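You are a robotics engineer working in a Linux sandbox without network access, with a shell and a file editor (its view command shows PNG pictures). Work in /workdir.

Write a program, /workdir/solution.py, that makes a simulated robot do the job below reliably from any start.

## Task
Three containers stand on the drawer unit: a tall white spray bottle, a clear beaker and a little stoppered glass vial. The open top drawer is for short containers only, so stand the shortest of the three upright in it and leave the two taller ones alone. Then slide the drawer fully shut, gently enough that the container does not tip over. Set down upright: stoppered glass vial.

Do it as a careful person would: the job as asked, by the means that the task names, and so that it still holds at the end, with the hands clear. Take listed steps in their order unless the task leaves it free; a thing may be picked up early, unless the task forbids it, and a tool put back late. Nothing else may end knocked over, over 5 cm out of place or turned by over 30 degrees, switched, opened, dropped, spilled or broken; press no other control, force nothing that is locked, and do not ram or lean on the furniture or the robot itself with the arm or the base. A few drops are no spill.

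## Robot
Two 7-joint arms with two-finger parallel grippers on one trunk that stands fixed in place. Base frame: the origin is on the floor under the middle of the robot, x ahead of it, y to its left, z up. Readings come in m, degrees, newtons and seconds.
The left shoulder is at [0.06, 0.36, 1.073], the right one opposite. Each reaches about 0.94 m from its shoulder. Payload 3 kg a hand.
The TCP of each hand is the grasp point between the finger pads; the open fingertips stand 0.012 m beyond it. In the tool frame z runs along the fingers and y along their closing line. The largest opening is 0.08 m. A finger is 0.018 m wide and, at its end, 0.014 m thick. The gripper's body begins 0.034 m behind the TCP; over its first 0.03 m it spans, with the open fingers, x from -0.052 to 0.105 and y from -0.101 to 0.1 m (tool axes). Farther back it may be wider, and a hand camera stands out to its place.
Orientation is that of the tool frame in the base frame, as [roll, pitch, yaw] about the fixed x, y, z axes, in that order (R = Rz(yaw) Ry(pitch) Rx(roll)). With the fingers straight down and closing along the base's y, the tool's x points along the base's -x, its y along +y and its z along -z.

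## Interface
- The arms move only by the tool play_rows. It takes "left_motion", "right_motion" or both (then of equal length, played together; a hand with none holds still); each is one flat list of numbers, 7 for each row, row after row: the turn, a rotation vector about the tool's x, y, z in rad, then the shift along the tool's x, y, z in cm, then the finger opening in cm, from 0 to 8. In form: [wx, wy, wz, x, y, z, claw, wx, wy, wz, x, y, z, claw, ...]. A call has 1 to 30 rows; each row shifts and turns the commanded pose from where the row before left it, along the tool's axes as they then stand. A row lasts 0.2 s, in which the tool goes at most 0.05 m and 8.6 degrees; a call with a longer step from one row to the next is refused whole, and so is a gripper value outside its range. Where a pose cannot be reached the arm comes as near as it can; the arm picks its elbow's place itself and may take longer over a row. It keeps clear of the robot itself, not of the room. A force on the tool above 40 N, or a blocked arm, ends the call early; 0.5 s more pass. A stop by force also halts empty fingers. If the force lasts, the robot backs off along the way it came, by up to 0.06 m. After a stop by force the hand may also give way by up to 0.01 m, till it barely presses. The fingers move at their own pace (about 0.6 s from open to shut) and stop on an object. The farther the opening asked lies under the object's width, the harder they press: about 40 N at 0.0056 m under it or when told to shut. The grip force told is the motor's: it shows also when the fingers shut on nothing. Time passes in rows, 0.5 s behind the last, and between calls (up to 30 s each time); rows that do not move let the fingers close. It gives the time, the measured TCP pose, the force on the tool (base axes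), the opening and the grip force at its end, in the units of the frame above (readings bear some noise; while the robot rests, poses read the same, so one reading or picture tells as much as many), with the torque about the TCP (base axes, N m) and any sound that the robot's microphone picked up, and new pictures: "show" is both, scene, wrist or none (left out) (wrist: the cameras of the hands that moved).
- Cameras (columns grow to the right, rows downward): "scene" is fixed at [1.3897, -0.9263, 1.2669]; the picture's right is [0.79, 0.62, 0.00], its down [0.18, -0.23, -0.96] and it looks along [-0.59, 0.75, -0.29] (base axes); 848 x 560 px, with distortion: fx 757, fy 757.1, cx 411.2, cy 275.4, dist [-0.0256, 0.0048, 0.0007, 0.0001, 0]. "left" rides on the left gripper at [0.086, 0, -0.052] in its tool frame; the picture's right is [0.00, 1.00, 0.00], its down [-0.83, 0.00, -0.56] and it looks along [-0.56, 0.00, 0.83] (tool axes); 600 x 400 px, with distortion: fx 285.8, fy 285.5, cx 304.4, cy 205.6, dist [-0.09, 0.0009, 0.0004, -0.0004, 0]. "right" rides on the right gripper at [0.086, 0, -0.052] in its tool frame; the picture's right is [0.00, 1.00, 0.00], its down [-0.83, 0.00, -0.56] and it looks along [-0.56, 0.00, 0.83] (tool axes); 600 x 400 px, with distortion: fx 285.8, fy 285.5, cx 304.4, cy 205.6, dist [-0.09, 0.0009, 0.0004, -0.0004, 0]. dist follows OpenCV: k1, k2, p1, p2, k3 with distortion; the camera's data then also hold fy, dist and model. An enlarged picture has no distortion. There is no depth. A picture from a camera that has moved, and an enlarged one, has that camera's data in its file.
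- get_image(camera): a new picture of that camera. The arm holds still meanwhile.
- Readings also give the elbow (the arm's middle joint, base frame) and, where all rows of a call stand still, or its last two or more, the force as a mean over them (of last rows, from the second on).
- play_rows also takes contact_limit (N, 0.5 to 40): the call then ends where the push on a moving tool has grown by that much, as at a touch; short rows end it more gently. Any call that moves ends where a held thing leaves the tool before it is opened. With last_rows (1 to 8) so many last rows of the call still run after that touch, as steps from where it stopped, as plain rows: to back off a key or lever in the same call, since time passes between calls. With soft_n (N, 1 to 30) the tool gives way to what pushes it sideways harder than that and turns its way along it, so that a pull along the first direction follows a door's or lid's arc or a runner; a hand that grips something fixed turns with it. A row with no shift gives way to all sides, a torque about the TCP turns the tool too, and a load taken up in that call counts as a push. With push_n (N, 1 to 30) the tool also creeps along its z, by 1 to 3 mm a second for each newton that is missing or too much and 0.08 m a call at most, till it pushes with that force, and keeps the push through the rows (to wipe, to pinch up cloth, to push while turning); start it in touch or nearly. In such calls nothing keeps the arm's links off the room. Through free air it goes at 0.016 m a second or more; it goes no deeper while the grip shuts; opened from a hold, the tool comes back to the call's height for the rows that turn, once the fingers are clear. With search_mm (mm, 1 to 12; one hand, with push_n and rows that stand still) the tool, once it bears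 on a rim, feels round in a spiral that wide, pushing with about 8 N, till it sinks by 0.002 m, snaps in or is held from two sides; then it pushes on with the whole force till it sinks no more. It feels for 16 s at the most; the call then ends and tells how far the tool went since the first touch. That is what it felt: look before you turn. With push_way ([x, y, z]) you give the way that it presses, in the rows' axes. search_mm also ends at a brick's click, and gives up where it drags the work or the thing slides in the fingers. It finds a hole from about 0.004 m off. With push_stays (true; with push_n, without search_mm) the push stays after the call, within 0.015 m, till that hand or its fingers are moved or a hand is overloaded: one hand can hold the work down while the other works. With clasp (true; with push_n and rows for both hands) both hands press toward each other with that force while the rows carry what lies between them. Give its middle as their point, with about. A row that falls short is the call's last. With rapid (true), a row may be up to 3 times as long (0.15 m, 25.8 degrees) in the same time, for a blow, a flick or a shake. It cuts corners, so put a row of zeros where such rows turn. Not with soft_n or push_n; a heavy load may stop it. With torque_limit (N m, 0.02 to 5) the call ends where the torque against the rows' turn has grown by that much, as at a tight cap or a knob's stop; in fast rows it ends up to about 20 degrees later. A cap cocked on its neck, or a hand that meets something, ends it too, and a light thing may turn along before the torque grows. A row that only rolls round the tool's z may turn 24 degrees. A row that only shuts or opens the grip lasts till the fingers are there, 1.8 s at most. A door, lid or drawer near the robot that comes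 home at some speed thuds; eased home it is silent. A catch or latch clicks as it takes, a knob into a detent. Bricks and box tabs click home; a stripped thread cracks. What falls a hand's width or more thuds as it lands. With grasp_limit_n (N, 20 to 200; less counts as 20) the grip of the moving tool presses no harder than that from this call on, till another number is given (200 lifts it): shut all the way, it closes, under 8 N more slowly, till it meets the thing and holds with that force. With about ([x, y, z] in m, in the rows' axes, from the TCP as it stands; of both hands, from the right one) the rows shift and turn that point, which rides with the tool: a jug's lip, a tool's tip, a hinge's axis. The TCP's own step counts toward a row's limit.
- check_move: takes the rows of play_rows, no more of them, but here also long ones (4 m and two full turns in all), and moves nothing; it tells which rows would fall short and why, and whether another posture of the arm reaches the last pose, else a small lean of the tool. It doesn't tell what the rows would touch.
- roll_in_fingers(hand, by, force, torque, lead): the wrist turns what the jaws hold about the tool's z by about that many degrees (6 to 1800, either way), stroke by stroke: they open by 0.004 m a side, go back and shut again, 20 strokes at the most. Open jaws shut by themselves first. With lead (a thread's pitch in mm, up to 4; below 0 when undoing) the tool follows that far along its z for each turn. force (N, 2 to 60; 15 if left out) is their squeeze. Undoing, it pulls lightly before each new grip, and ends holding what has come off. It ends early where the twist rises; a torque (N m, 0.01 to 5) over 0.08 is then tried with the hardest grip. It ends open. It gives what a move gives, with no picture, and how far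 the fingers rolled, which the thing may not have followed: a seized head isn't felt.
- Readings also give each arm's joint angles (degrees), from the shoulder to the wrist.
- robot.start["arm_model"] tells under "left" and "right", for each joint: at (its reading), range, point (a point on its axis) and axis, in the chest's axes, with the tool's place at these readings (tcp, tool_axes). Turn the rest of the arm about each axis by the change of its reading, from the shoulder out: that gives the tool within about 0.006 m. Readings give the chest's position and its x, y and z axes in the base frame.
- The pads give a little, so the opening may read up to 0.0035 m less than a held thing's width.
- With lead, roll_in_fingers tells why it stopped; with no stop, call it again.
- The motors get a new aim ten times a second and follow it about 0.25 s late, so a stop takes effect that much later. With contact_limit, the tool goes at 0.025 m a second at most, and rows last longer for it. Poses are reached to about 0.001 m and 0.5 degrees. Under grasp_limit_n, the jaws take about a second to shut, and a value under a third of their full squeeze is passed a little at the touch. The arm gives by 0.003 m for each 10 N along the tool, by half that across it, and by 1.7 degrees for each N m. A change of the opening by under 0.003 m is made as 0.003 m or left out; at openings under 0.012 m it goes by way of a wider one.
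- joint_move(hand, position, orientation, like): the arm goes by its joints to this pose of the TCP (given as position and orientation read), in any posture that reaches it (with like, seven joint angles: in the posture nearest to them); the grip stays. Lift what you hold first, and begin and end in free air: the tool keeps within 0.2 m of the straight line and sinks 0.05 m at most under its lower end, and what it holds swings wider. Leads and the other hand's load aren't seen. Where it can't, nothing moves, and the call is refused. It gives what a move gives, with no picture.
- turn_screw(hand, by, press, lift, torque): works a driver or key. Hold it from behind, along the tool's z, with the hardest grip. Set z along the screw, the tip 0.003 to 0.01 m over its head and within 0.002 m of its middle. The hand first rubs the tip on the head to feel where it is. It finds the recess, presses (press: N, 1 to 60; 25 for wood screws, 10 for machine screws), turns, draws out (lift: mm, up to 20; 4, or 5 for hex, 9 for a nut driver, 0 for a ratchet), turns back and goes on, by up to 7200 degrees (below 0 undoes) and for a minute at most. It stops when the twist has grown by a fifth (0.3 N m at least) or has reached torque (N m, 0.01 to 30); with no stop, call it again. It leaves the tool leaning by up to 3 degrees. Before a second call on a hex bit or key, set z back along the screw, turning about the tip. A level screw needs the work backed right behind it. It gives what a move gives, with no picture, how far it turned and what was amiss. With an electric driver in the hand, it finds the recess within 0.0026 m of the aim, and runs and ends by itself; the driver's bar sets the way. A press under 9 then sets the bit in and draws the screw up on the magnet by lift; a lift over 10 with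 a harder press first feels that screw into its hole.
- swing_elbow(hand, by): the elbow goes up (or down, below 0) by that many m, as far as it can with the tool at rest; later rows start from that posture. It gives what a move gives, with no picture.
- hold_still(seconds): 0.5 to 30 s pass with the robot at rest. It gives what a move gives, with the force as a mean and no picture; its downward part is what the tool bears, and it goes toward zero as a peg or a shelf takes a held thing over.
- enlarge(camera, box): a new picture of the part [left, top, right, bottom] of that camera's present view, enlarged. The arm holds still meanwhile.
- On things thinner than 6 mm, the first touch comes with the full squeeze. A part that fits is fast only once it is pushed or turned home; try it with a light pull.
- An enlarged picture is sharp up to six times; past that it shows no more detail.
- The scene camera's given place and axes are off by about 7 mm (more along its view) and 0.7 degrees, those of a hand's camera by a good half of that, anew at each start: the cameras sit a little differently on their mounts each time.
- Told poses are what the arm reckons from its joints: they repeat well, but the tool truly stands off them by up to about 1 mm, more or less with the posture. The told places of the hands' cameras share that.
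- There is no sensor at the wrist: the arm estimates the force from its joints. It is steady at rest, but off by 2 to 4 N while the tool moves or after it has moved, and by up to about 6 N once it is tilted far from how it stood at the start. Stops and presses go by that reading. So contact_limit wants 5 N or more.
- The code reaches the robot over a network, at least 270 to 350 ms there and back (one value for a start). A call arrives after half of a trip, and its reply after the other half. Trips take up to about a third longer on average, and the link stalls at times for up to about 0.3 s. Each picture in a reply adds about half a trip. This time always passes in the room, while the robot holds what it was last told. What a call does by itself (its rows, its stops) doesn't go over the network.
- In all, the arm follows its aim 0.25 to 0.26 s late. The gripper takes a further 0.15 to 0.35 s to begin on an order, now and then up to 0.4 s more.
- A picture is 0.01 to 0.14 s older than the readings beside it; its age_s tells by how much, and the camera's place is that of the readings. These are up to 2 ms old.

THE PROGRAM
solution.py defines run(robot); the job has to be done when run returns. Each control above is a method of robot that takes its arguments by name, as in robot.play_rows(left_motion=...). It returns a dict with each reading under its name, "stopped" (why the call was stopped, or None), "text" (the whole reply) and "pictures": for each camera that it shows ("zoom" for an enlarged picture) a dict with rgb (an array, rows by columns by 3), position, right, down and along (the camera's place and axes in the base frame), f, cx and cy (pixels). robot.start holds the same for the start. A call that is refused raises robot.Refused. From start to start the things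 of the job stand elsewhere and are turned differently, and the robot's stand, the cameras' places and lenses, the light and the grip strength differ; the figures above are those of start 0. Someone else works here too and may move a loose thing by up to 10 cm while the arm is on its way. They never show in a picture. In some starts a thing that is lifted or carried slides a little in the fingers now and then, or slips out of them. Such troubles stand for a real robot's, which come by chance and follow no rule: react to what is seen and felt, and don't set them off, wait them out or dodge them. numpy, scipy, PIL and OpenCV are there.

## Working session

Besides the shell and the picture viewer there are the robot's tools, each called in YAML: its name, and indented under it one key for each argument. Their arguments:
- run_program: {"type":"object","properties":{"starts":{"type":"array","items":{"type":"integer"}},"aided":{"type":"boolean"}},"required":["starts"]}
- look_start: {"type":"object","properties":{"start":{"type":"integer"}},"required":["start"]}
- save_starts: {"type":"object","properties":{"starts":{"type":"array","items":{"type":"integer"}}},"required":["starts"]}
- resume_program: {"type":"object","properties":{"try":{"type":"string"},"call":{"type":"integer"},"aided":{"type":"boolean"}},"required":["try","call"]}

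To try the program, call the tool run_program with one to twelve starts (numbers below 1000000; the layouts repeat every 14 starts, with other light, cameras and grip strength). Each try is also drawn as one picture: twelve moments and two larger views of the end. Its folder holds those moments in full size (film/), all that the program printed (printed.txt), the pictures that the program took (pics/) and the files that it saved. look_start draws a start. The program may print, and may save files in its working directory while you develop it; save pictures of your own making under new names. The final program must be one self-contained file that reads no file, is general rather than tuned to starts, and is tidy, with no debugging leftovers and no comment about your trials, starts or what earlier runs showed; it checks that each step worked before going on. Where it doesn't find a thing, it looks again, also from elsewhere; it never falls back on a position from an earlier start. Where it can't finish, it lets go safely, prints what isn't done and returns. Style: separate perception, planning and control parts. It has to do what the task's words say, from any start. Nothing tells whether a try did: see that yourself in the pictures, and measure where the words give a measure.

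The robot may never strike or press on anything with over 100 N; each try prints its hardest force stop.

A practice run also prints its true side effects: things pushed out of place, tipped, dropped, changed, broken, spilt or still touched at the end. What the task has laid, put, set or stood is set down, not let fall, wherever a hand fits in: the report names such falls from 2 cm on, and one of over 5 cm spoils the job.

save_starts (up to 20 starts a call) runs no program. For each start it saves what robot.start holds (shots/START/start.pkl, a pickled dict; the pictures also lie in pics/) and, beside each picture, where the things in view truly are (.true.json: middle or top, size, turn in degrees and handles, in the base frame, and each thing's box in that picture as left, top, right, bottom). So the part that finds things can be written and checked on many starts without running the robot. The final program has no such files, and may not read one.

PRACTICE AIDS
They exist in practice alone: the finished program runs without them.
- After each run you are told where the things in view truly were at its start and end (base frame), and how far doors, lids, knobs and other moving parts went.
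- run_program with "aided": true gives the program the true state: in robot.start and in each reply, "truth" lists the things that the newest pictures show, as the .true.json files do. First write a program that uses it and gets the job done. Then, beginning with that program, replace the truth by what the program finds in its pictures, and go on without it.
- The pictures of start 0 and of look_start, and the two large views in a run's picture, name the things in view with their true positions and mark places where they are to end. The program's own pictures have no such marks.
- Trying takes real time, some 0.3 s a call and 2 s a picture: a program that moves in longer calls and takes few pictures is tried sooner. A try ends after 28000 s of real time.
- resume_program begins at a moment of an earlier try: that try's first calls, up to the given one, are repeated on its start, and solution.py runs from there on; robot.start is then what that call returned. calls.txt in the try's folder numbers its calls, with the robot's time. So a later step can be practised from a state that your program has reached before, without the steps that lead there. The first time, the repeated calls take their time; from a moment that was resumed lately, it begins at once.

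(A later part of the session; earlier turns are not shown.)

```bash
cd /workdir/dev && cat build.sh && ./build.sh final && wc /workdir/solution.py && sed -n 1,420p /workdir/solution.py
```

```text
#!/bin/bash
cd /workdir/dev/parts
cat a_head.py b_unit.py b2_cal.py c_vial.py d_plan.py e_control.py f_job.py > /workdir/solution.py
if [ "$1" = final ]; then sed -i '/#DEV/d' /workdir/solution.py; else cat $@ z_dev.py >> /workdir/solution.py; fi
 1122  6170 54846 /workdir/solution.py
"""Stand the stoppered vial in the open top drawer, then ease the drawer shut.

Parts: the shapes of the things, perception, planning, control and the job itself.
Lengths are in metres and angles in radians, unless a name says otherwise.
"""
import itertools
from contextlib import suppress
from dataclasses import dataclass, replace

import cv2
import numpy as np
from scipy import ndimage
from scipy.spatial.transform import Rotation

# ======================================================================================
# Shapes
# ======================================================================================

UP = np.array([0.0, 0.0, 1.0])

WORKTOP_Z, WORKTOP_HALF_WIDTH, WORKTOP_DEPTH, WORKTOP_THICKNESS = 0.870, 0.305, 0.60, 0.04
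WORKTOP_BEVEL = 0.004
OVERHANG = 0.029                     # of the worktop over the face of the shut drawer
TRAVEL = 0.445                       # of the drawer on its runners
PANEL_Z, PANEL_HALF_WIDTH, PANEL_THICKNESS, PANEL_HEIGHT = 0.826, 0.297, 0.019, 0.165
WALL_Z, WALL_THICKNESS = 0.800, 0.0135
FLOOR_Z, INSIDE_HALF_WIDTH, INSIDE_DEPTH = 0.728, 0.2555, 0.456
HANDLE_Z, HANDLE_HALF_WIDTH, HANDLE_REACH, HANDLE_RADIUS = 0.761, 0.105, 0.041, 0.006

VIAL_RADIUS, VIAL_HEIGHT, STOPPER_RADIUS = 0.012, 0.051, 0.0095


def level(heading):
    """The horizontal unit vector with this heading."""
    return np.array([np.cos(heading), np.sin(heading), 0.0])


def heading_of(vector):
    return float(np.arctan2(vector[1], vector[0]))


def at_height(point, z):
    return np.array([point[0], point[1], z])


@dataclass(frozen=True)
class Unit:
    """The drawer unit. Its frame lies on the floor under the middle of the worktop's front
    edge; the axes are `out` (the way the drawer opens), `across` and up."""
    origin: np.ndarray
    heading: float
    opening: float
    support: float = 0.0             # length of the edges seen that bear this pose out

    @property
    def out(self):
        return level(self.heading)

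    @property
    def axes(self):
        return np.column_stack([self.out, np.cross(UP, self.out), UP])

    @property
    def face(self):
        """How far the drawer's face stands out from the worktop's edge."""
        return self.opening - OVERHANG

    @property
    def inner_front(self):
        return self.face - PANEL_THICKNESS - WALL_THICKNESS

    def to_base(self, out, across, z):
        return self.origin + self.axes @ np.array([out, across, z])

    def to_local(self, points):
        return (np.asarray(points) - self.origin) @ self.axes


# ======================================================================================
# Perception
# ======================================================================================

class View:
    """One picture with its camera; for a hand's camera, also with the place of the fingertips."""

    def __init__(self, picture, mount_error=0.0, fingertips=None):
        self.fingertips = fingertips
        self.position = np.asarray(picture["position"], float) + mount_error
        self.axes = np.array([picture["right"], picture["down"], picture["along"]], float)
        self.lens = np.array([[picture["f"], 0, picture["cx"]],
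                              [0, picture.get("fy", picture["f"]), picture["cy"]], [0, 0, 1]], float)
        self.distortion = np.asarray(picture.get("dist", np.zeros(5)), float)
        rgb = cv2.GaussianBlur(np.asarray(picture["rgb"], np.float32), (0, 0), 0.8) + 12
        self.shade = np.log(rgb.mean(axis=2))
        self.warmth = np.log(rgb[..., 0] / rgb[..., 2])

    def rays(self, pixels):
        pixels = np.asarray(pixels, float)
        flat = cv2.undistortPointsIter(pixels.reshape(-1, 1, 2), self.lens, self.distortion, None, None,
                                       (cv2.TERM_CRITERIA_COUNT, 30, 0)).reshape(pixels.shape)
        return flat @ self.axes[:2] + self.axes[2]

    def on_plane(self, rays, z):
        """Where the rays meet the level plane at height z."""
        return self.position + rays * (z - self.position[2]) / rays[..., 2:]

    def project(self, points):
        """The pixels of the points, and which of them lie in the picture."""
        local = (np.asarray(points) - self.position) @ self.axes.T
        depth = np.maximum(local[..., 2], 1e-3)
        x, y = local[..., 0] / depth, local[..., 1] / depth
        k1, k2, p1, p2, k3 = self.distortion
        r2 = np.minimum(x * x + y * y, 3.0)
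        radial = 1 + r2 * (k1 + r2 * (k2 + r2 * k3))
        u = self.lens[0, 0] * (x * radial + 2 * p1 * x * y + p2 * (r2 + 2 * x * x)) + self.lens[0, 2]
        v = self.lens[1, 1] * (y * radial + 2 * p2 * x * y + p1 * (r2 + 2 * y * y)) + self.lens[1, 2]
        rows, columns = self.shade.shape
        inside = (local[..., 2] > 0.01) & (r2 < 3.0) & (u >= 0) & (u <= columns - 1) & (v >= 0) & (v <= rows - 1)
        return np.stack([u, v], axis=-1), inside

    def straight_edges(self):
        """Straight edges under the horizon, each as the two rays through its ends."""
        stretched = cv2.normalize(self.shade, None, 0, 255, cv2.NORM_MINMAX).astype(np.uint8)
        found = cv2.createLineSegmentDetector(cv2.LSD_REFINE_STD, 0.8, 0.6, 1.2).detect(stretched)[0]
        ends = np.zeros((0, 2, 2)) if found is None else found.reshape(-1, 2, 2)
        ends = ends[np.linalg.norm(ends[:, 0] - ends[:, 1], axis=1) > 16]
        if not len(ends):
            return np.zeros((0, 2, 3))
        rays = self.rays(ends)
        return rays[(rays[..., 2] < -0.08).all(axis=1)]


# Level edges of the furniture: height, the axis they run along (0 out, 1 across), their place on
# the other axis, their span, and their weight. The drawer's are counted from its face.
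_RIM = (-0.41, -PANEL_THICKNESS)
DRAWER_EDGES = (
    [(PANEL_Z, 1, place, (-PANEL_HALF_WIDTH, PANEL_HALF_WIDTH), 1.0) for place in (0.0, -PANEL_THICKNESS)]
    + [(WALL_Z, 1, -PANEL_THICKNESS - WALL_THICKNESS, (-INSIDE_HALF_WIDTH, INSIDE_HALF_WIDTH), 0.5)]
    + [(WALL_Z, 0, side * (INSIDE_HALF_WIDTH + WALL_THICKNESS), _RIM, 1.0) for side in (-1, 1)]
    + [(WALL_Z, 0, side * INSIDE_HALF_WIDTH, _RIM, 0.5) for side in (-1, 1)]
    + [(HANDLE_Z, 1, HANDLE_REACH - HANDLE_RADIUS, (-HANDLE_HALF_WIDTH, HANDLE_HALF_WIDTH), 0.5)])
WORKTOP_EDGES = (
    [(WORKTOP_Z, 1, -WORKTOP_BEVEL, (-WORKTOP_HALF_WIDTH, WORKTOP_HALF_WIDTH), 1.5)]
    + [(WORKTOP_Z - WORKTOP_THICKNESS, 1, 0.0, (-WORKTOP_HALF_WIDTH, WORKTOP_HALF_WIDTH), 0.5)]
    + [(WORKTOP_Z, 0, side * (WORKTOP_HALF_WIDTH - WORKTOP_BEVEL), (-WORKTOP_DEPTH, 0.0), 1.0) for side in (-1, 1)])


def edge_votes(view, rays, edges, frame, grids, blur):
    """For each place (out, across) on the grids: how much of the edges the view shows there."""
    votes = np.zeros((len(grids[0]), len(grids[1])))
    for z, run, place, (begin, end), weight in edges:
        ends = frame.to_local(view.on_plane(rays, z))
        extent = np.abs(ends[:, 1] - ends[:, 0])
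        ends = ends[extent[:, 1 - run] < 0.08 * extent[:, run]]
        along, beside = np.sort(ends[..., run], axis=1), ends[..., 1 - run]
        overlap = np.minimum(along[:, 1:], grids[run] + end) - np.maximum(along[:, :1], grids[run] + begin)
        excess = along[:, 1:] - along[:, :1] - overlap
        covered = np.maximum(overlap - excess, 0)
        miss = beside[..., None] - (grids[1 - run] + place)
        near = np.exp(-0.5 * (miss ** 2).mean(axis=1) / blur ** 2)
        length = np.minimum(covered.T @ near, end - begin)
        votes += weight * (length if run == 0 else length.T)
    return votes


def search_unit(sightings, centre, headings, reach, cell, openings):
    """The best pose of the unit round `centre`. A sighting is (view, its edges, its error)."""
    count = round(reach / cell)
    grid = np.arange(-count, count + 1) * cell
    shifts = np.arange(round((openings[1] - openings[0]) / cell) + 1)
    face_grid = np.arange(-count, count + len(shifts)) * cell + openings[0] - OVERHANG
    best = Unit(centre, 0.0, 0.0)
    for heading in headings:
        frame = Unit(centre, heading, 0.0)
        worktop, drawer = 0.0, 0.0
        for view, rays, error in sightings:
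            slack = 1 + 2 * int(error / cell)
            blur = max(0.7 * cell, 0.004, 0.4 * error)
            worktop += ndimage.maximum_filter(edge_votes(view, rays, WORKTOP_EDGES, frame, (grid, grid), blur), slack)
            drawer += ndimage.maximum_filter(edge_votes(view, rays, DRAWER_EDGES, frame, (face_grid, grid), blur), slack)
        slid = np.lib.stride_tricks.sliding_window_view(drawer, len(shifts), axis=0)
        faces_robot = grid < frame.to_local(np.zeros(3))[0]
        total = (worktop + slid.max(axis=2)) * faces_robot[:, None]
        i, j = np.unravel_index(total.argmax(), total.shape)
        if total[i, j] > best.support:
            opening = openings[0] + cell * slid[i, j].argmax()
            best = Unit(frame.to_base(grid[i], grid[j], 0.0), heading, opening, total[i, j])
    return best


def find_unit(scene_views, hand_views):
    """Looks for the unit with its open drawer anywhere before the robot."""
    sightings = ([(view, view.straight_edges(), 0.025) for view in scene_views]
                 + [(view, view.straight_edges(), 0.0) for view in hand_views])
    return search_unit(sightings, np.array([0.6, 0.0, 0.0]), np.radians(np.arange(0.5, 360, 2.0)),
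                       1.0, 0.012, (0.6 * TRAVEL, TRAVEL + 0.01))


def refine_unit(unit, hand_views):
    """Sharpens a rough pose of the unit with the hands' cameras."""
    sightings = [(view, view.straight_edges(), 0.0) for view in hand_views]
    return search_unit(sightings, unit.origin, unit.heading + np.radians(np.arange(-4, 4.1, 0.25)),
                       0.08, 0.002, (0.6 * TRAVEL, TRAVEL + 0.006))



def measure_opening(unit, view, least):
    """How far the drawer of a unit whose place is known stands open, if by `least` or more."""
    seen = search_unit([(view, view.straight_edges(), 0.0)], unit.origin, [unit.heading],
                       0.006, 0.002, (least, TRAVEL + 0.006))
    return max(seen.opening, least)


def pad_outline(opening):
    """Pairs of points, in the tool's frame, just inside and just outside the black finger pads."""
    half, thickness, tip, root = 0.009, 0.009, 0.0095, -0.0058
    edges = [((half, 0.002, tip), (half, 0.008, tip), (0, 0, 1)),
             ((-half, 0.002, root), (-half, 0.008, root), (0, 0, -1)),
             ((half, thickness, tip - 0.002), (half, thickness, root + 0.002), (0, 1, 0)),
             ((half - 0.004, thickness, root), (0.002 - half, thickness, root), (0, 1, 0))]
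    pairs = np.vstack([np.linspace(begin, end, 5)[:, None] + np.outer((-0.0006, 0.0006), outward)
                       for begin, end, outward in edges]) + (0, opening / 2, 0)
    return np.vstack([pairs, pairs * (1, -1, 1)])


def find_mount_error(sightings):
    """How far a hand's camera sits from its told place, in the tool's axes, going by where it shows
    the pads. A sighting is (view, the TCP's position, the tool's axes, the opening)."""
    best = np.zeros(3)
    for cell in (0.0013, 0.0002):
        errors = best + np.array(list(itertools.product(np.arange(-10, 11) * cell, repeat=3)))
        contrast = 0.0
        for view, position, axes, opening in sightings:
            pixels = view.project(position + (pad_outline(opening) - errors[:, None, None]) @ axes.T)[0]
            shade = ndimage.map_coordinates(view.shade, [pixels[..., 1], pixels[..., 0]], order=1, mode="nearest")
            contrast += np.tanh((shade[..., 1] - shade[..., 0]) / 0.6).mean(axis=1) / len(sightings)
        best = errors[contrast.argmax()]
    return best if contrast.max() > 0.25 else np.zeros(3)



SURE_DISC, SURE_OUTLINE = 0.25, 0.34     # the raw scores from which a match leaves no doubt


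@dataclass(frozen=True)
class Vial:
    """The vial as seen: its middle, the way from its foot to its stopper, and the height of its ground."""
    middle: np.ndarray
    axis: np.ndarray
    ground: float
    score: float

    @property
    def upright(self):
        return self.axis[2] > 0.9

    @property
    def sure(self):
        return self.score >= 1

    @property
    def place(self):
        return at_height(self.middle, self.ground)

    @property
    def stowed(self):
        return self.sure and self.upright and self.ground == FLOOR_Z


def clear_of_fingers(view, points):
    """Which of the points a hand's camera shows beyond its own fingers."""
    local, tips = ((each - view.position) @ view.axes.T for each in (points, view.fingertips))
    return view.project(points)[1] & (local[..., 1] < (tips[1] / tips[2] - 0.02) * local[..., 2])


def points_over(ground, height, view, unit, cell):
    """A grid of points that high over the worktop, or over the drawer's floor where the worktop
    doesn't hide them. Its rows and columns run along the unit's axes."""
    z = ground + height
    out, across = (-WORKTOP_DEPTH, 0.0), (-WORKTOP_HALF_WIDTH, WORKTOP_HALF_WIDTH)
    if ground == FLOOR_Z:
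        camera_out, _, camera_z = unit.to_local(view.position)
        hidden = max(camera_out * (z - edge) / (camera_z - edge) for edge in (WORKTOP_Z, WORKTOP_Z - WORKTOP_THICKNESS))
        back = np.clip(hidden, unit.inner_front - INSIDE_DEPTH, unit.inner_front - 0.03)
        out, across = (back, unit.inner_front), (-INSIDE_HALF_WIDTH, INSIDE_HALF_WIDTH)
    grids = np.meshgrid(np.arange(*out, cell), np.arange(*across, cell), [z], indexing="ij")
    return unit.origin + np.concatenate(grids, axis=-1) @ unit.axes.T


def from_above(view, image, points):
    """One of the view's images as it looks from straight above a level grid of points."""
    cell = np.linalg.norm(points[1, 0] - points[0, 0])
    pixels_per_cell = cell * view.lens[0, 0] / (view.position[2] - points[0, 0, 2])
    smooth = cv2.GaussianBlur(image, (0, 0), max(0.3, 0.5 * pixels_per_cell))
    pixels = view.project(points)[0].astype(np.float32)
    return cv2.remap(smooth, pixels, None, cv2.INTER_LINEAR, borderMode=cv2.BORDER_REPLICATE)


def shifted(image, offset):
    """The image as sampled `offset` (rows, columns) away from each pixel."""
    move = np.array([[1, 0, offset[1]], [0, 1, offset[0]]], np.float32)
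    return cv2.warpAffine(image, move, image.shape[::-1], flags=cv2.INTER_LINEAR | cv2.WARP_INVERSE_MAP,
                          borderMode=cv2.BORDER_REPLICATE)


def disc_score(image, radius, rim):
    """How sharply the image's value rises outward all round a circle about each pixel."""
    steps = []
    for angle in np.linspace(0, 2 * np.pi, 16, endpoint=False):
        inner, outer = (shifted(image, level(angle) * (radius + side * rim)) for side in (-1, 1))
        steps.append(outer - inner - 0.5 * np.abs(inner - image))
    return np.sort(steps, axis=0)[1:10].mean(axis=0)


def match_standing_vial(view, unit, ground):
    """The best match for the round top of the stopper, which is darker or bluer than the ground."""
    cell = 0.001
    points = points_over(ground, VIAL_HEIGHT, view, unit, cell)
    rim = max(0.0016, 1.8 * (view.position[2] - ground - VIAL_HEIGHT) / view.lens[0, 0])
    dark, blue = (disc_score(from_above(view, image, points), STOPPER_RADIUS / cell, rim / cell)
                  for image in (view.shade, view.warmth))
    score = (np.maximum(dark, 0) + 3 * blue) * clear_of_fingers(view, points) / SURE_DISC
    i, j = np.unravel_index(score.argmax(), score.shape)
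    window = np.s_[max(i - 3, 0):i + 4, max(j - 3, 0):j + 4]
    weights = np.maximum(score[window] - 0.5 * score[i, j], 1e-9)
    centre = np.tensordot(weights, points[window], 2) / weights.sum()
    return Vial(at_height(centre, ground + VIAL_HEIGHT / 2), UP, ground, float(score[i, j]))


# Half of the lying vial's outline, part by part: mm from its foot, mm from its axis, and the
# outward normal in degrees from the axis.
VIAL_OUTLINE = (
    [(4, 11.5, 90), (10, 11.5, 90), (16, 11.5, 90), (22, 11.5, 90), (28, 11.5, 90)],
    [(0, 3, 180), (0, 8, 180)],
    [(35, 9.8, 50), (39, 6.8, 90), (45, 9.5, 90)],
    [(50, 2, 0), (50, 6, 0)])


def outline_score(slopes, heading, cell):
    """How well the edges about each pixel fit a vial that lies there with this heading."""
    parts = []
    for part, side in itertools.product(VIAL_OUTLINE, (-1, 1)):
        fit = 0.0
        for along, aside, normal in part:
            place = (along / 1000 - VIAL_HEIGHT / 2) * level(heading) + side * aside / 1000 * level(heading + np.pi / 2)
            outward = level(heading + side * np.radians(normal))
            edge = (np.abs(slopes[0] * outward[0] + slopes[1] * outward[1])
                    - 0.7 * np.abs(slopes[0] * outward[1] - slopes[1] * outward[0])).astype(np.float32)
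            fit += shifted(edge, place / cell) - 0.7 * np.abs(shifted(edge, (place + 0.007 * outward) / cell))
        parts.append(fit / len(part))
    return (np.mean(parts, axis=0) + np.minimum(parts[0], parts[1])) / 2


def match_lying_vial(view, unit, ground):
    """The best match for the outline of a vial on its side, with plain ground all round it."""
    cell, reach = 0.001, 38
    points = points_over(ground, VIAL_RADIUS, view, unit, cell)
    shade = from_above(view, view.shade, points)
    slopes = np.array(np.gradient(shade - cv2.GaussianBlur(shade, (0, 0), 5))) * clear_of_fingers(view, points)
    steepness = np.linalg.norm(slopes, axis=0)
    slopes /= steepness + 0.015
    sharp = np.pad((steepness ** 2 / (steepness ** 2 + 0.02 ** 2))[10:-10, 10:-10], 10)
    ring = cv2.circle(np.zeros((2 * reach + 1,) * 2, np.uint8), (reach, reach), reach, 1)
    busy_round = cv2.dilate(cv2.GaussianBlur(sharp, (0, 0), 2), ring)
    alone = cv2.GaussianBlur(sharp, (0, 0), 14) - busy_round
    headings, matches = np.radians(np.arange(0, 360, 4)), []
    for _ in range(3):
        spot = np.unravel_index(alone.argmax(), alone.shape)
        rows, columns = (slice(max(k - 45, 0), k + 45) for k in spot)
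        alone[rows, columns] = -np.inf
        scores = np.array([outline_score(slopes[:, rows, columns], heading, cell) for heading in headings])
        k, i, j = np.unravel_index(scores.argmax(), scores.shape)
        matches.append(Vial(points[rows, columns][i, j], level(unit.heading + headings[k]), ground,
                            float(scores[k, i, j] - 0.5 * busy_round[spot]) / SURE_OUTLINE))
        if alone.max() < 0.05:
            break
    return max(matches, key=lambda match: match.score)


def find_vial(view, unit, ground):
    """The vial, or something that may be it, on the worktop or on the drawer's floor."""
    vial = match_standing_vial(view, unit, ground)
    if vial.score < 1.2:
        vial = max(vial, match_lying_vial(view, unit, ground), key=lambda match: match.score)
    return vial if vial.score > 0.63 else None


def find_clutter(view, unit, vial):
    """Points on the sharp outlines of the other things on the worktop; its reflections are soft."""
    fine = cv2.GaussianBlur(view.shade, (0, 0), 1.0)
    sharp = np.abs(fine - cv2.GaussianBlur(fine, (0, 0), 2.5)) > 0.035
    labels, _ = ndimage.label(sharp, np.ones((3, 3)))
    sharp &= np.bincount(labels.ravel())[labels] > 30
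    pixels = np.argwhere(sharp)[::5, ::-1]
    if not len(pixels):
        return np.zeros((0, 3))
    rays = view.rays(pixels)
    rays = rays[rays[:, 2] < -0.1]
    points = view.on_plane(rays, WORKTOP_Z + 0.01)
    out, across, _ = unit.to_local(points).T
    along_vial = vial.middle + np.outer((-0.45, 0.0, 0.45), VIAL_HEIGHT * vial.axis) - view.position
    beside_vial = np.linalg.norm(np.cross(rays[:, None], along_vial), axis=2).min(axis=1) / np.linalg.norm(rays, axis=1)
    return points[(out < -0.025) & (out > 0.025 - WORKTOP_DEPTH) & (np.abs(across) < WORKTOP_HALF_WIDTH - 0.03)
                  & (beside_vial > 0.022) & clear_of_fingers(view, points)]


# ======================================================================================
# Planning
# ======================================================================================

def wrapped(angle):
    return (angle + np.pi) % (2 * np.pi) - np.pi


@dataclass(frozen=True)
class Pose:
    """A pose of the TCP with the closing line level. The hand's camera stands out toward `heading`;
    a positive tilt swings the fingers from straight down toward it, which lifts the camera."""
    position: np.ndarray
    heading: float
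```

```bash
sed -n 420,780p /workdir/solution.py
```

```text
    heading: float
    tilt: float

    @property
    def axes(self):
        return tool_axes(self.heading, self.tilt)

    @property
    def numbers(self):
        return np.array([*self.position, self.heading, self.tilt])

    def moved(self, shift):
        return replace(self, position=self.position + shift)

    def backed(self, distance):
        return self.moved(-distance * self.axes[:, 2])

    def at_height(self, z):
        return replace(self, position=at_height(self.position, z))

    def at_least(self, z):
        return self.at_height(max(self.position[2], z))


def tool_axes(heading, tilt):
    ch, sh, ct, st = np.cos(heading), np.sin(heading), np.cos(tilt), np.sin(tilt)
    rows = [[ct * ch, sh, st * ch], [ct * sh, -ch, st * sh], [st, 0 * st, -ct]]
    return np.moveaxis(np.array(rows), (0, 1), (-2, -1))


def box_points(xs, ys, zs):
    return np.array(list(itertools.product(xs, ys, zs)))


CAMERA_IN_TOOL = np.array([0.086, 0.0, -0.052])
FINGER_HALF_WIDTH, FINGER_THICKNESS, FINGERTIP = 0.009, 0.014, 0.012
HAND_POINTS = np.vstack([
    box_points((-0.02, 0.02), np.linspace(-0.1, 0.1, 15), (-0.034,)),
    box_points((-0.032, 0.0, 0.032), np.linspace(-0.102, 0.102, 15), (-0.055, -0.075, -0.1)),
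    box_points((-0.052,), (-0.02, 0.0, 0.02), (-0.036, -0.055, -0.075)),
    box_points((0.07, 0.087, 0.105), (-0.015, 0.015), (-0.036, -0.052, -0.07))])


def finger_points(opening):
    sides = [side * (opening / 2 + depth) for side in (-1, 1) for depth in (0.0, FINGER_THICKNESS)]
    roots = [side * (opening / 2 + 0.026) for side in (-1, 1)]
    widths = (-FINGER_HALF_WIDTH, FINGER_HALF_WIDTH)
    return np.vstack([box_points(widths, sides, (-0.008, 0.008)), box_points(widths, roots, (-0.03,))])


class ArmModel:
    """The kinematics of one arm, for many postures (rows of joint angles) at once."""

    def __init__(self, start, side):
        model = start["arm_model"][side]
        chest, chest_axes = np.array(start["chest position"]), np.array(start["chest axes"])
        self.home = np.radians(model["at"])
        self.low, self.high = np.radians(model["range"]).T
        self.points = chest + np.array([*model["point"], model["tcp"]]) @ chest_axes
        self.axes = np.array(model["axis"]) @ chest_axes
        self.tool = Rotation.from_euler("xyz", start[f"{side}_orientation"], degrees=True).as_matrix()
        self.shoulder = self.points[0]

    def forward(self, joints):
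        """The places of the seven joints and the TCP, the joints' axes and the tool's axes."""
        turn = np.tile(np.eye(3), (len(joints), 1, 1))
        points, axes = [np.tile(self.shoulder, (len(joints), 1))], []
        for k, axis in enumerate(self.axes):
            axes.append(turn @ axis)
            turn = turn @ Rotation.from_rotvec(np.outer(joints[:, k] - self.home[k], axis)).as_matrix()
            points.append(points[-1] + turn @ (self.points[k + 1] - self.points[k]))
        return np.stack(points, axis=1), np.stack(axes, axis=1), turn @ self.tool

    def guess(self, poses):
        """The elbow-up posture of the start, swung round toward each pose."""
        reach = poses[:, :3] - self.shoulder
        swing = wrapped(np.arctan2(reach[:, 1], reach[:, 0]) - heading_of(self.points[7] - self.shoulder))
        joints = np.tile(self.home, (len(poses), 1))
        joints[:, 0] += swing * np.sign(self.axes[0, 2])
        joints[:, 6] += (poses[:, 3] - heading_of(self.tool[:, 0]) - swing) * np.sign(self.axes[6, 2])
        middle = (self.low[6] + self.high[6]) / 2
        joints[:, 6] = middle + wrapped(joints[:, 6] - middle)
        return np.clip(joints, self.low, self.high)

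    def solve(self, joints, poses, rounds):
        """Postures near the given ones that reach the poses, and by how much they miss them."""
        goal_axes = tool_axes(poses[:, 3], poses[:, 4])
        for _ in range(rounds):
            points, axes, tool = self.forward(joints)
            turn = Rotation.from_matrix(goal_axes @ tool.transpose(0, 2, 1)).as_rotvec()
            error = np.hstack([poses[:, :3] - points[:, 7], 0.3 * turn])
            effects = np.concatenate([np.cross(axes, points[:, 7:] - points[:, :7]), 0.3 * axes], axis=2)
            damped = effects.transpose(0, 2, 1) @ effects + 2e-4 * np.eye(6)
            step = (effects @ np.linalg.solve(damped, error[..., None]))[..., 0]
            step /= np.maximum(1, np.abs(step).max(axis=1, keepdims=True) / 0.25)
            joints = np.clip(joints + step, self.low, self.high)
        return joints, np.linalg.norm(error, axis=1)

    def link_spheres(self, joints):
        """The middles of spheres of LINK_RADIUS that cover the arm from the elbow to the hand."""
        points, axes, tool = self.forward(joints)
        elbow, wrist, flange = points[:, 3], points[:, 4], points[:, 6]
        spheres = [elbow + share * (wrist - elbow) for share in (0.0, 0.25, 0.5)]
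        spheres += [elbow + share * (wrist - elbow) + side * axes[:, 5]
                    for share in (0.75, 1.0) for side in (-0.05, 0.05)]
        spheres += [flange + depth * tool[:, :, 2] for depth in (-0.125, -0.075, -0.03)]
        return np.stack(spheres, axis=1)

    def column_spheres(self):
        return self.shoulder - np.outer(np.arange(0.0, 0.4, 0.05), UP)


LINK_RADIUS = 0.058


def furniture_boxes(unit, opening):
    """The unit as boxes ((out), (across), (up)) in its own frame."""
    face = opening - OVERHANG
    front = face - PANEL_THICKNESS
    back = front - WALL_THICKNESS - INSIDE_DEPTH
    inner, outer = INSIDE_HALF_WIDTH, INSIDE_HALF_WIDTH + WALL_THICKNESS
    width, under = (-WORKTOP_HALF_WIDTH, WORKTOP_HALF_WIDTH), FLOOR_Z - 0.05
    handle = (-HANDLE_HALF_WIDTH, HANDLE_HALF_WIDTH)
    return np.array([
        [(-WORKTOP_DEPTH, 0.0), width, (WORKTOP_Z - WORKTOP_THICKNESS, WORKTOP_Z)],
        [(-WORKTOP_DEPTH, HANDLE_REACH - OVERHANG), width, (0.0, PANEL_Z - PANEL_HEIGHT - 0.04)],
        [(-WORKTOP_DEPTH, back), width, (0.0, WORKTOP_Z)],
        [(back, front), (-outer, outer), (under, FLOOR_Z)],
        [(back, front), (inner, outer), (under, WALL_Z)],
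        [(back, front), (-outer, -inner), (under, WALL_Z)],
        [(front - WALL_THICKNESS, front), (-outer, outer), (under, WALL_Z)],
        [(front, face), (-PANEL_HALF_WIDTH, PANEL_HALF_WIDTH), (PANEL_Z - PANEL_HEIGHT, PANEL_Z)],
        [(face, face + HANDLE_REACH), handle, (HANDLE_Z - HANDLE_RADIUS, HANDLE_Z + HANDLE_RADIUS)]])


def gap_to_boxes(points, boxes):
    """For each set of points, its least distance to the boxes; negative inside one."""
    gaps = np.full(len(points), np.inf)
    for box in boxes:
        beyond = np.maximum(box[:, 0] - points, points - box[:, 1])
        gap = np.linalg.norm(np.maximum(beyond, 0), axis=-1) + np.minimum(beyond.max(axis=-1), 0)
        gaps = np.minimum(gaps, gap.min(axis=1))
    return gaps


@dataclass
class Plan:
    """Named poses in their order, the cost of choosing them, and the posture to begin in."""
    poses: dict
    cost: float
    joints: np.ndarray = None

    def __getitem__(self, name):
        return self.poses[name]


GRIP_HEIGHT = 0.020                  # of the pads over the vial's foot: on the glass, under its shoulder
GRIP_OPENING = 0.056
RUN_UP = 0.042                       # from where the fingers come down to where they meet the drawer
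LIFT = 0.019                         # over the worktop, so that a slip does no harm there
HOVER = 0.04                         # from this height the vial is lowered by feel: it may hang low
CLEAR_Z = WORKTOP_Z + 0.125          # the hand goes from place to place at this height or higher


class Planner:
    """Chooses, for one arm, ways that it can reach and that keep it clear of everything else."""

    def __init__(self, model, unit, other_arm):
        self.model, self.unit = model, unit
        self.robot_spheres = np.vstack([model.column_spheres(), other_arm])

    @property
    def own_side(self):
        """Toward which side of the unit, across it, the arm's shoulder is."""
        return np.copysign(1.0, self.unit.to_local(self.model.shoulder)[1])

    def bearing(self, point):
        return heading_of(point - self.model.shoulder)

    def ease(self, joints, poses, miss, opening):
        """Rates each posture on several counts: 1 for room to spare, 0 or less where it can't be used."""
        model, unit, boxes = self.model, self.unit, furniture_boxes(self.unit, opening)
        links = model.link_spheres(joints)
        hand = poses[:, None, :3] + HAND_POINTS @ tool_axes(poses[:, 3], poses[:, 4]).transpose(0, 2, 1)
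        moving = np.concatenate([links, hand[:, ::7]], axis=1)
        to_robot = np.linalg.norm(moving[:, :, None] - self.robot_spheres, axis=-1).min(axis=(1, 2))
        to_limits = np.degrees(np.minimum(joints - model.low, model.high - joints).min(axis=1))
        stretch = np.linalg.norm(links[:, 5:7].mean(axis=1) - model.shoulder, axis=1)
        counts = [np.where(miss < 0.003, 1.0, -1.0), (to_limits - 2) / 12, (0.717 - stretch) / 0.03,
                  (gap_to_boxes(unit.to_local(links), boxes) - LINK_RADIUS - 0.01) / 0.05,
                  (gap_to_boxes(unit.to_local(hand), boxes) - 0.002) / 0.012, (to_robot - 0.15) / 0.08]
        return np.minimum(np.column_stack(counts), 1.0)

    def choose(self, plans, openings=None):
        """The best usable one of the plans, or None. `openings`: the drawer's, at each of the poses."""
        if not plans:
            return None
        ways = np.array([[pose.numbers for pose in plan.poses.values()] for plan in plans])
        ways[..., 3] = np.unwrap(ways[..., 3], axis=1)
        openings = openings or [self.unit.opening] * ways.shape[1]
        first, miss = self.model.solve(self.model.guess(ways[:, 0]), ways[:, 0], 25)
        joints, ease = first.copy(), self.ease(first, ways[:, 0], miss, openings[0])
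        for k, share in itertools.product(range(1, ways.shape[1]), (1 / 3, 2 / 3, 1.0)):
            alive = np.flatnonzero(ease.min(axis=1) > 0)
            if not len(alive):
                return None
            poses = ways[alive, k - 1] + share * (ways[alive, k] - ways[alive, k - 1])
            joints[alive], miss = self.model.solve(joints[alive], poses, 6)
            opening = openings[k - 1] + share * (openings[k] - openings[k - 1])
            ease[alive] = np.minimum(ease[alive], self.ease(joints[alive], poses, miss, opening))
        usable = ease.min(axis=1) > 0
        best = np.argmax(np.where(usable, ease.sum(axis=1) - [plan.cost for plan in plans], -np.inf))
        return replace(plans[best], joints=first[best]) if usable[best] else None

    def overviews(self, ground):
        """Targets and distances from which the hand's camera covers the worktop or the drawer's floor."""
        if ground == FLOOR_Z:
            middle = self.unit.inner_front / 2
            spots = [(middle, 0.0, 0.48), (middle, 0.14, 0.4), (middle, -0.1, 0.4), (1.7 * middle, 0.05, 0.4)]
        else:
            spots = [(-0.13, 0.09, 0.38), (-0.1, 0.22, 0.38), (-0.1, -0.1, 0.38), (-0.3, 0.15, 0.5)]
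        return [(self.unit.to_base(out, self.own_side * across, ground), distance) for out, across, distance in spots]

    def look_at(self, target, distance, swing=0.0):
        """A pose from which the hand's camera looks down at the target."""
        plans = []
        for turn, tilt in itertools.product(np.radians(np.arange(-45, 46, 15)), np.radians(np.arange(10, 71, 6))):
            pose = Pose(target, self.bearing(target) + turn, tilt)
            sight = pose.axes @ np.array([-0.48, 0.0, 0.877])
            pose = pose.moved(-distance * sight - pose.axes @ CAMERA_IN_TOOL)
            cost = 0.5 * abs(turn - swing) + abs(tilt - np.radians(38) - 0.3 * abs(swing))
            plans.append(Plan({"above": pose.at_least(CLEAR_Z), "look": pose}, cost))
        return self.choose(plans)

    def drawer_spots(self):
        """Places for the vial on the open part of the drawer's floor, with their costs."""
        best = 0.62 * self.unit.inner_front
        return [(self.unit.to_base(best + out, across, FLOOR_Z), 1.5 * np.hypot(out, across))
                for out in (-0.08, -0.04, 0.0) for across in (-0.1, -0.05, 0.0, 0.05, 0.1)]

    def standing_moves(self, vial):
        """Grips on the standing vial's body, each with its cost and the ways to end in the drawer."""
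        for turn, tilt in itertools.product(np.radians((-60, -40, -20, -10, 0, 10, 20, 40, 60)),
                                            np.radians((14, 24, 36, 42, 48, 56))):
            height = GRIP_HEIGHT + 0.055 * max(tilt - np.radians(48), 0)    # a flatter hand needs more room
            grip = Pose(at_height(vial.middle, vial.ground + height), self.bearing(vial.middle) + turn, tilt)
            yield grip, 0.4 * abs(turn) + abs(tilt - np.radians(36)), [
                (Pose(spot + height * UP, self.bearing(spot), tilt), cost) for spot, cost in self.drawer_spots()]

    def lying_moves(self, vial):
        """The same for a vial on its side. The hand has room to swing it up nearly all the way, and it
        settles on its foot by itself. Failing that, it is first laid where that can be done."""
        height, swing = 0.0175, np.radians(74)
        place = at_height(vial.middle, vial.ground + height)
        for way, righting_tilt in ((1, -21), (-1, 44)):
            heading, tilt = heading_of(way * vial.axis), np.radians(righting_tilt)
            yield Pose(place, heading, tilt), 0.0, [
                (Pose(spot + 0.029 * UP, heading + turn, tilt + way * swing), cost + 0.03 * abs(turn))
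                for spot, cost in self.drawer_spots() for turn in np.radians(np.arange(-150, 151, 30))]
            for tilt in np.radians((-21, 0, 20, 40)):
                yield Pose(place, heading, tilt), 3.0, [
                    (Pose(spot + height * UP, heading_of(way * (self.model.shoulder - spot)), tilt), cost)
                    for spot, cost in self.drawer_spots()]

    def transfer(self, vial, clutter):
        """Takes the vial by its body, brings it to the worktop's brink and sets it down in the drawer."""
        to_brink = max(-self.unit.to_local(vial.middle)[0] - 0.04, 0.0) * self.unit.out
        lift = 0.045 if in_the_way(clutter, vial.middle, to_brink + 0.04 * self.unit.out) else LIFT
        plans = []
        for grip, grip_cost, ends in self.standing_moves(vial) if vial.upright else self.lying_moves(vial):
            near, lifted = grip.backed(0.055).moved(0.01 * UP), grip.moved(lift * UP)
            poses = {"above": near.at_height(CLEAR_Z), "near": near, "grip": grip,
                     "lifted": lifted, "brink": lifted.moved(to_brink)}
            grip_cost += crowding(grip, clutter) + 0.5 * crowding(poses["brink"], clutter)
            for down, cost in ends:
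                over = down.moved(HOVER * UP).at_least(lifted.position[2])
                plans.append(Plan({**poses, "over": over, "down": down}, grip_cost + cost))
        return self.choose(plans)

    def slide(self, final_opening):
        """Slides the drawer with the shut fingertips, on the upper rim of its panel or on its handle."""
        unit, touches, plans = self.unit, [], []
        inward, pushing = unit.heading + np.pi, final_opening < unit.opening
        rim, away = (unit.face, unit.out) if pushing else (unit.face - PANEL_THICKNESS, -unit.out)
        for across, turn, tilt in itertools.product((0.0, 0.08, 0.16, 0.24), np.radians(np.arange(-45, 46, 15)),
                                                    np.radians((15, 30) if pushing else (0, 15))):
            touch = Pose(unit.to_base(rim, self.own_side * across, PANEL_Z - 0.006), inward + turn, tilt)
            lead = np.abs(unit.out @ touch.axes) @ (FINGER_HALF_WIDTH, FINGER_THICKNESS, FINGERTIP)
            touches.append((touch.moved(lead * away), 0.1 + 0.3 * abs(turn) + abs(across - 0.08)))
        if final_opening == 0:       # only the handle stands proud of the worktop in the end
            for across, turn, tilt in itertools.product((0.0, 0.04), np.radians((-10, 0, 10)), np.radians((68, 76))):
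                bar = unit.to_base(unit.face + HANDLE_REACH - HANDLE_RADIUS, self.own_side * across, HANDLE_Z)
                touches.append((Pose(bar, inward + turn, tilt).backed(FINGERTIP + HANDLE_RADIUS), abs(turn)))
        for touch, cost in touches:
            ready = touch.moved(RUN_UP * away)
            plans.append(Plan({"above": ready.at_height(CLEAR_Z), "ready": ready, "touch": touch,
                               "end": touch.moved((final_opening - unit.opening) * unit.out)}, cost))
        return self.choose(plans, [unit.opening] * 3 + [final_opening])


def crowding(grip, clutter):
    """The cost of a grip that brings the fingers or the hand near other things."""
    if not len(clutter):
        return 0.0
    cost = 0.0
    for points, room, weight in ((finger_points(GRIP_OPENING), 0.02, 2.0), (HAND_POINTS[:30], 0.03, 0.6)):
        outline = (grip.position + points @ grip.axes.T)[:, None, :2]
        cost += weight * max(0.0, 1 - np.linalg.norm(outline - clutter[:, :2], axis=-1).min() / room)
    return cost


def in_the_way(clutter, begin, way):
    """Whether something lies on or close beside the level way from `begin`."""
    offsets = (clutter - begin) * (1, 1, 0)
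    aside = offsets - np.outer(np.clip(offsets @ way / (way @ way), 0, 1), way)
    return bool((np.linalg.norm(aside, axis=1) < 0.04).any())


# ======================================================================================
# Control
# ======================================================================================

class Trouble(Exception):
    """A step didn't work out."""


class FellShort(Trouble):
    """The arm came to rest before its goal without meeting anything."""


ROW_TIME, ROWS_PER_CALL = 0.2, 30
GRIP_FORCE = 25.0


class Arm:
    """Moves one arm and keeps its newest readings and its pictures."""

    def __init__(self, robot, side):
        self.robot, self.side, self.reply = robot, side, robot.start
        self.model = ArmModel(robot.start, side)
        self.opening = self.width
        self.mount_error = np.zeros(3)
        self.shots = []
        self.keep_picture(robot.start)

    def reading(self, name):
        return np.asarray(self.reply[f"{self.side}_{name}"], float)

    @property
    def position(self):
        return self.reading("position")

    @property
    def axes(self):
        return Rotation.from_euler("xyz", self.reading("orientation"), degrees=True).as_matrix()

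    @property
    def pose(self):
        axes = self.axes
        return Pose(self.position, heading_of(np.cross(UP, axes[:, 1])), np.arctan2(axes[2, 0], -axes[2, 2]))
```

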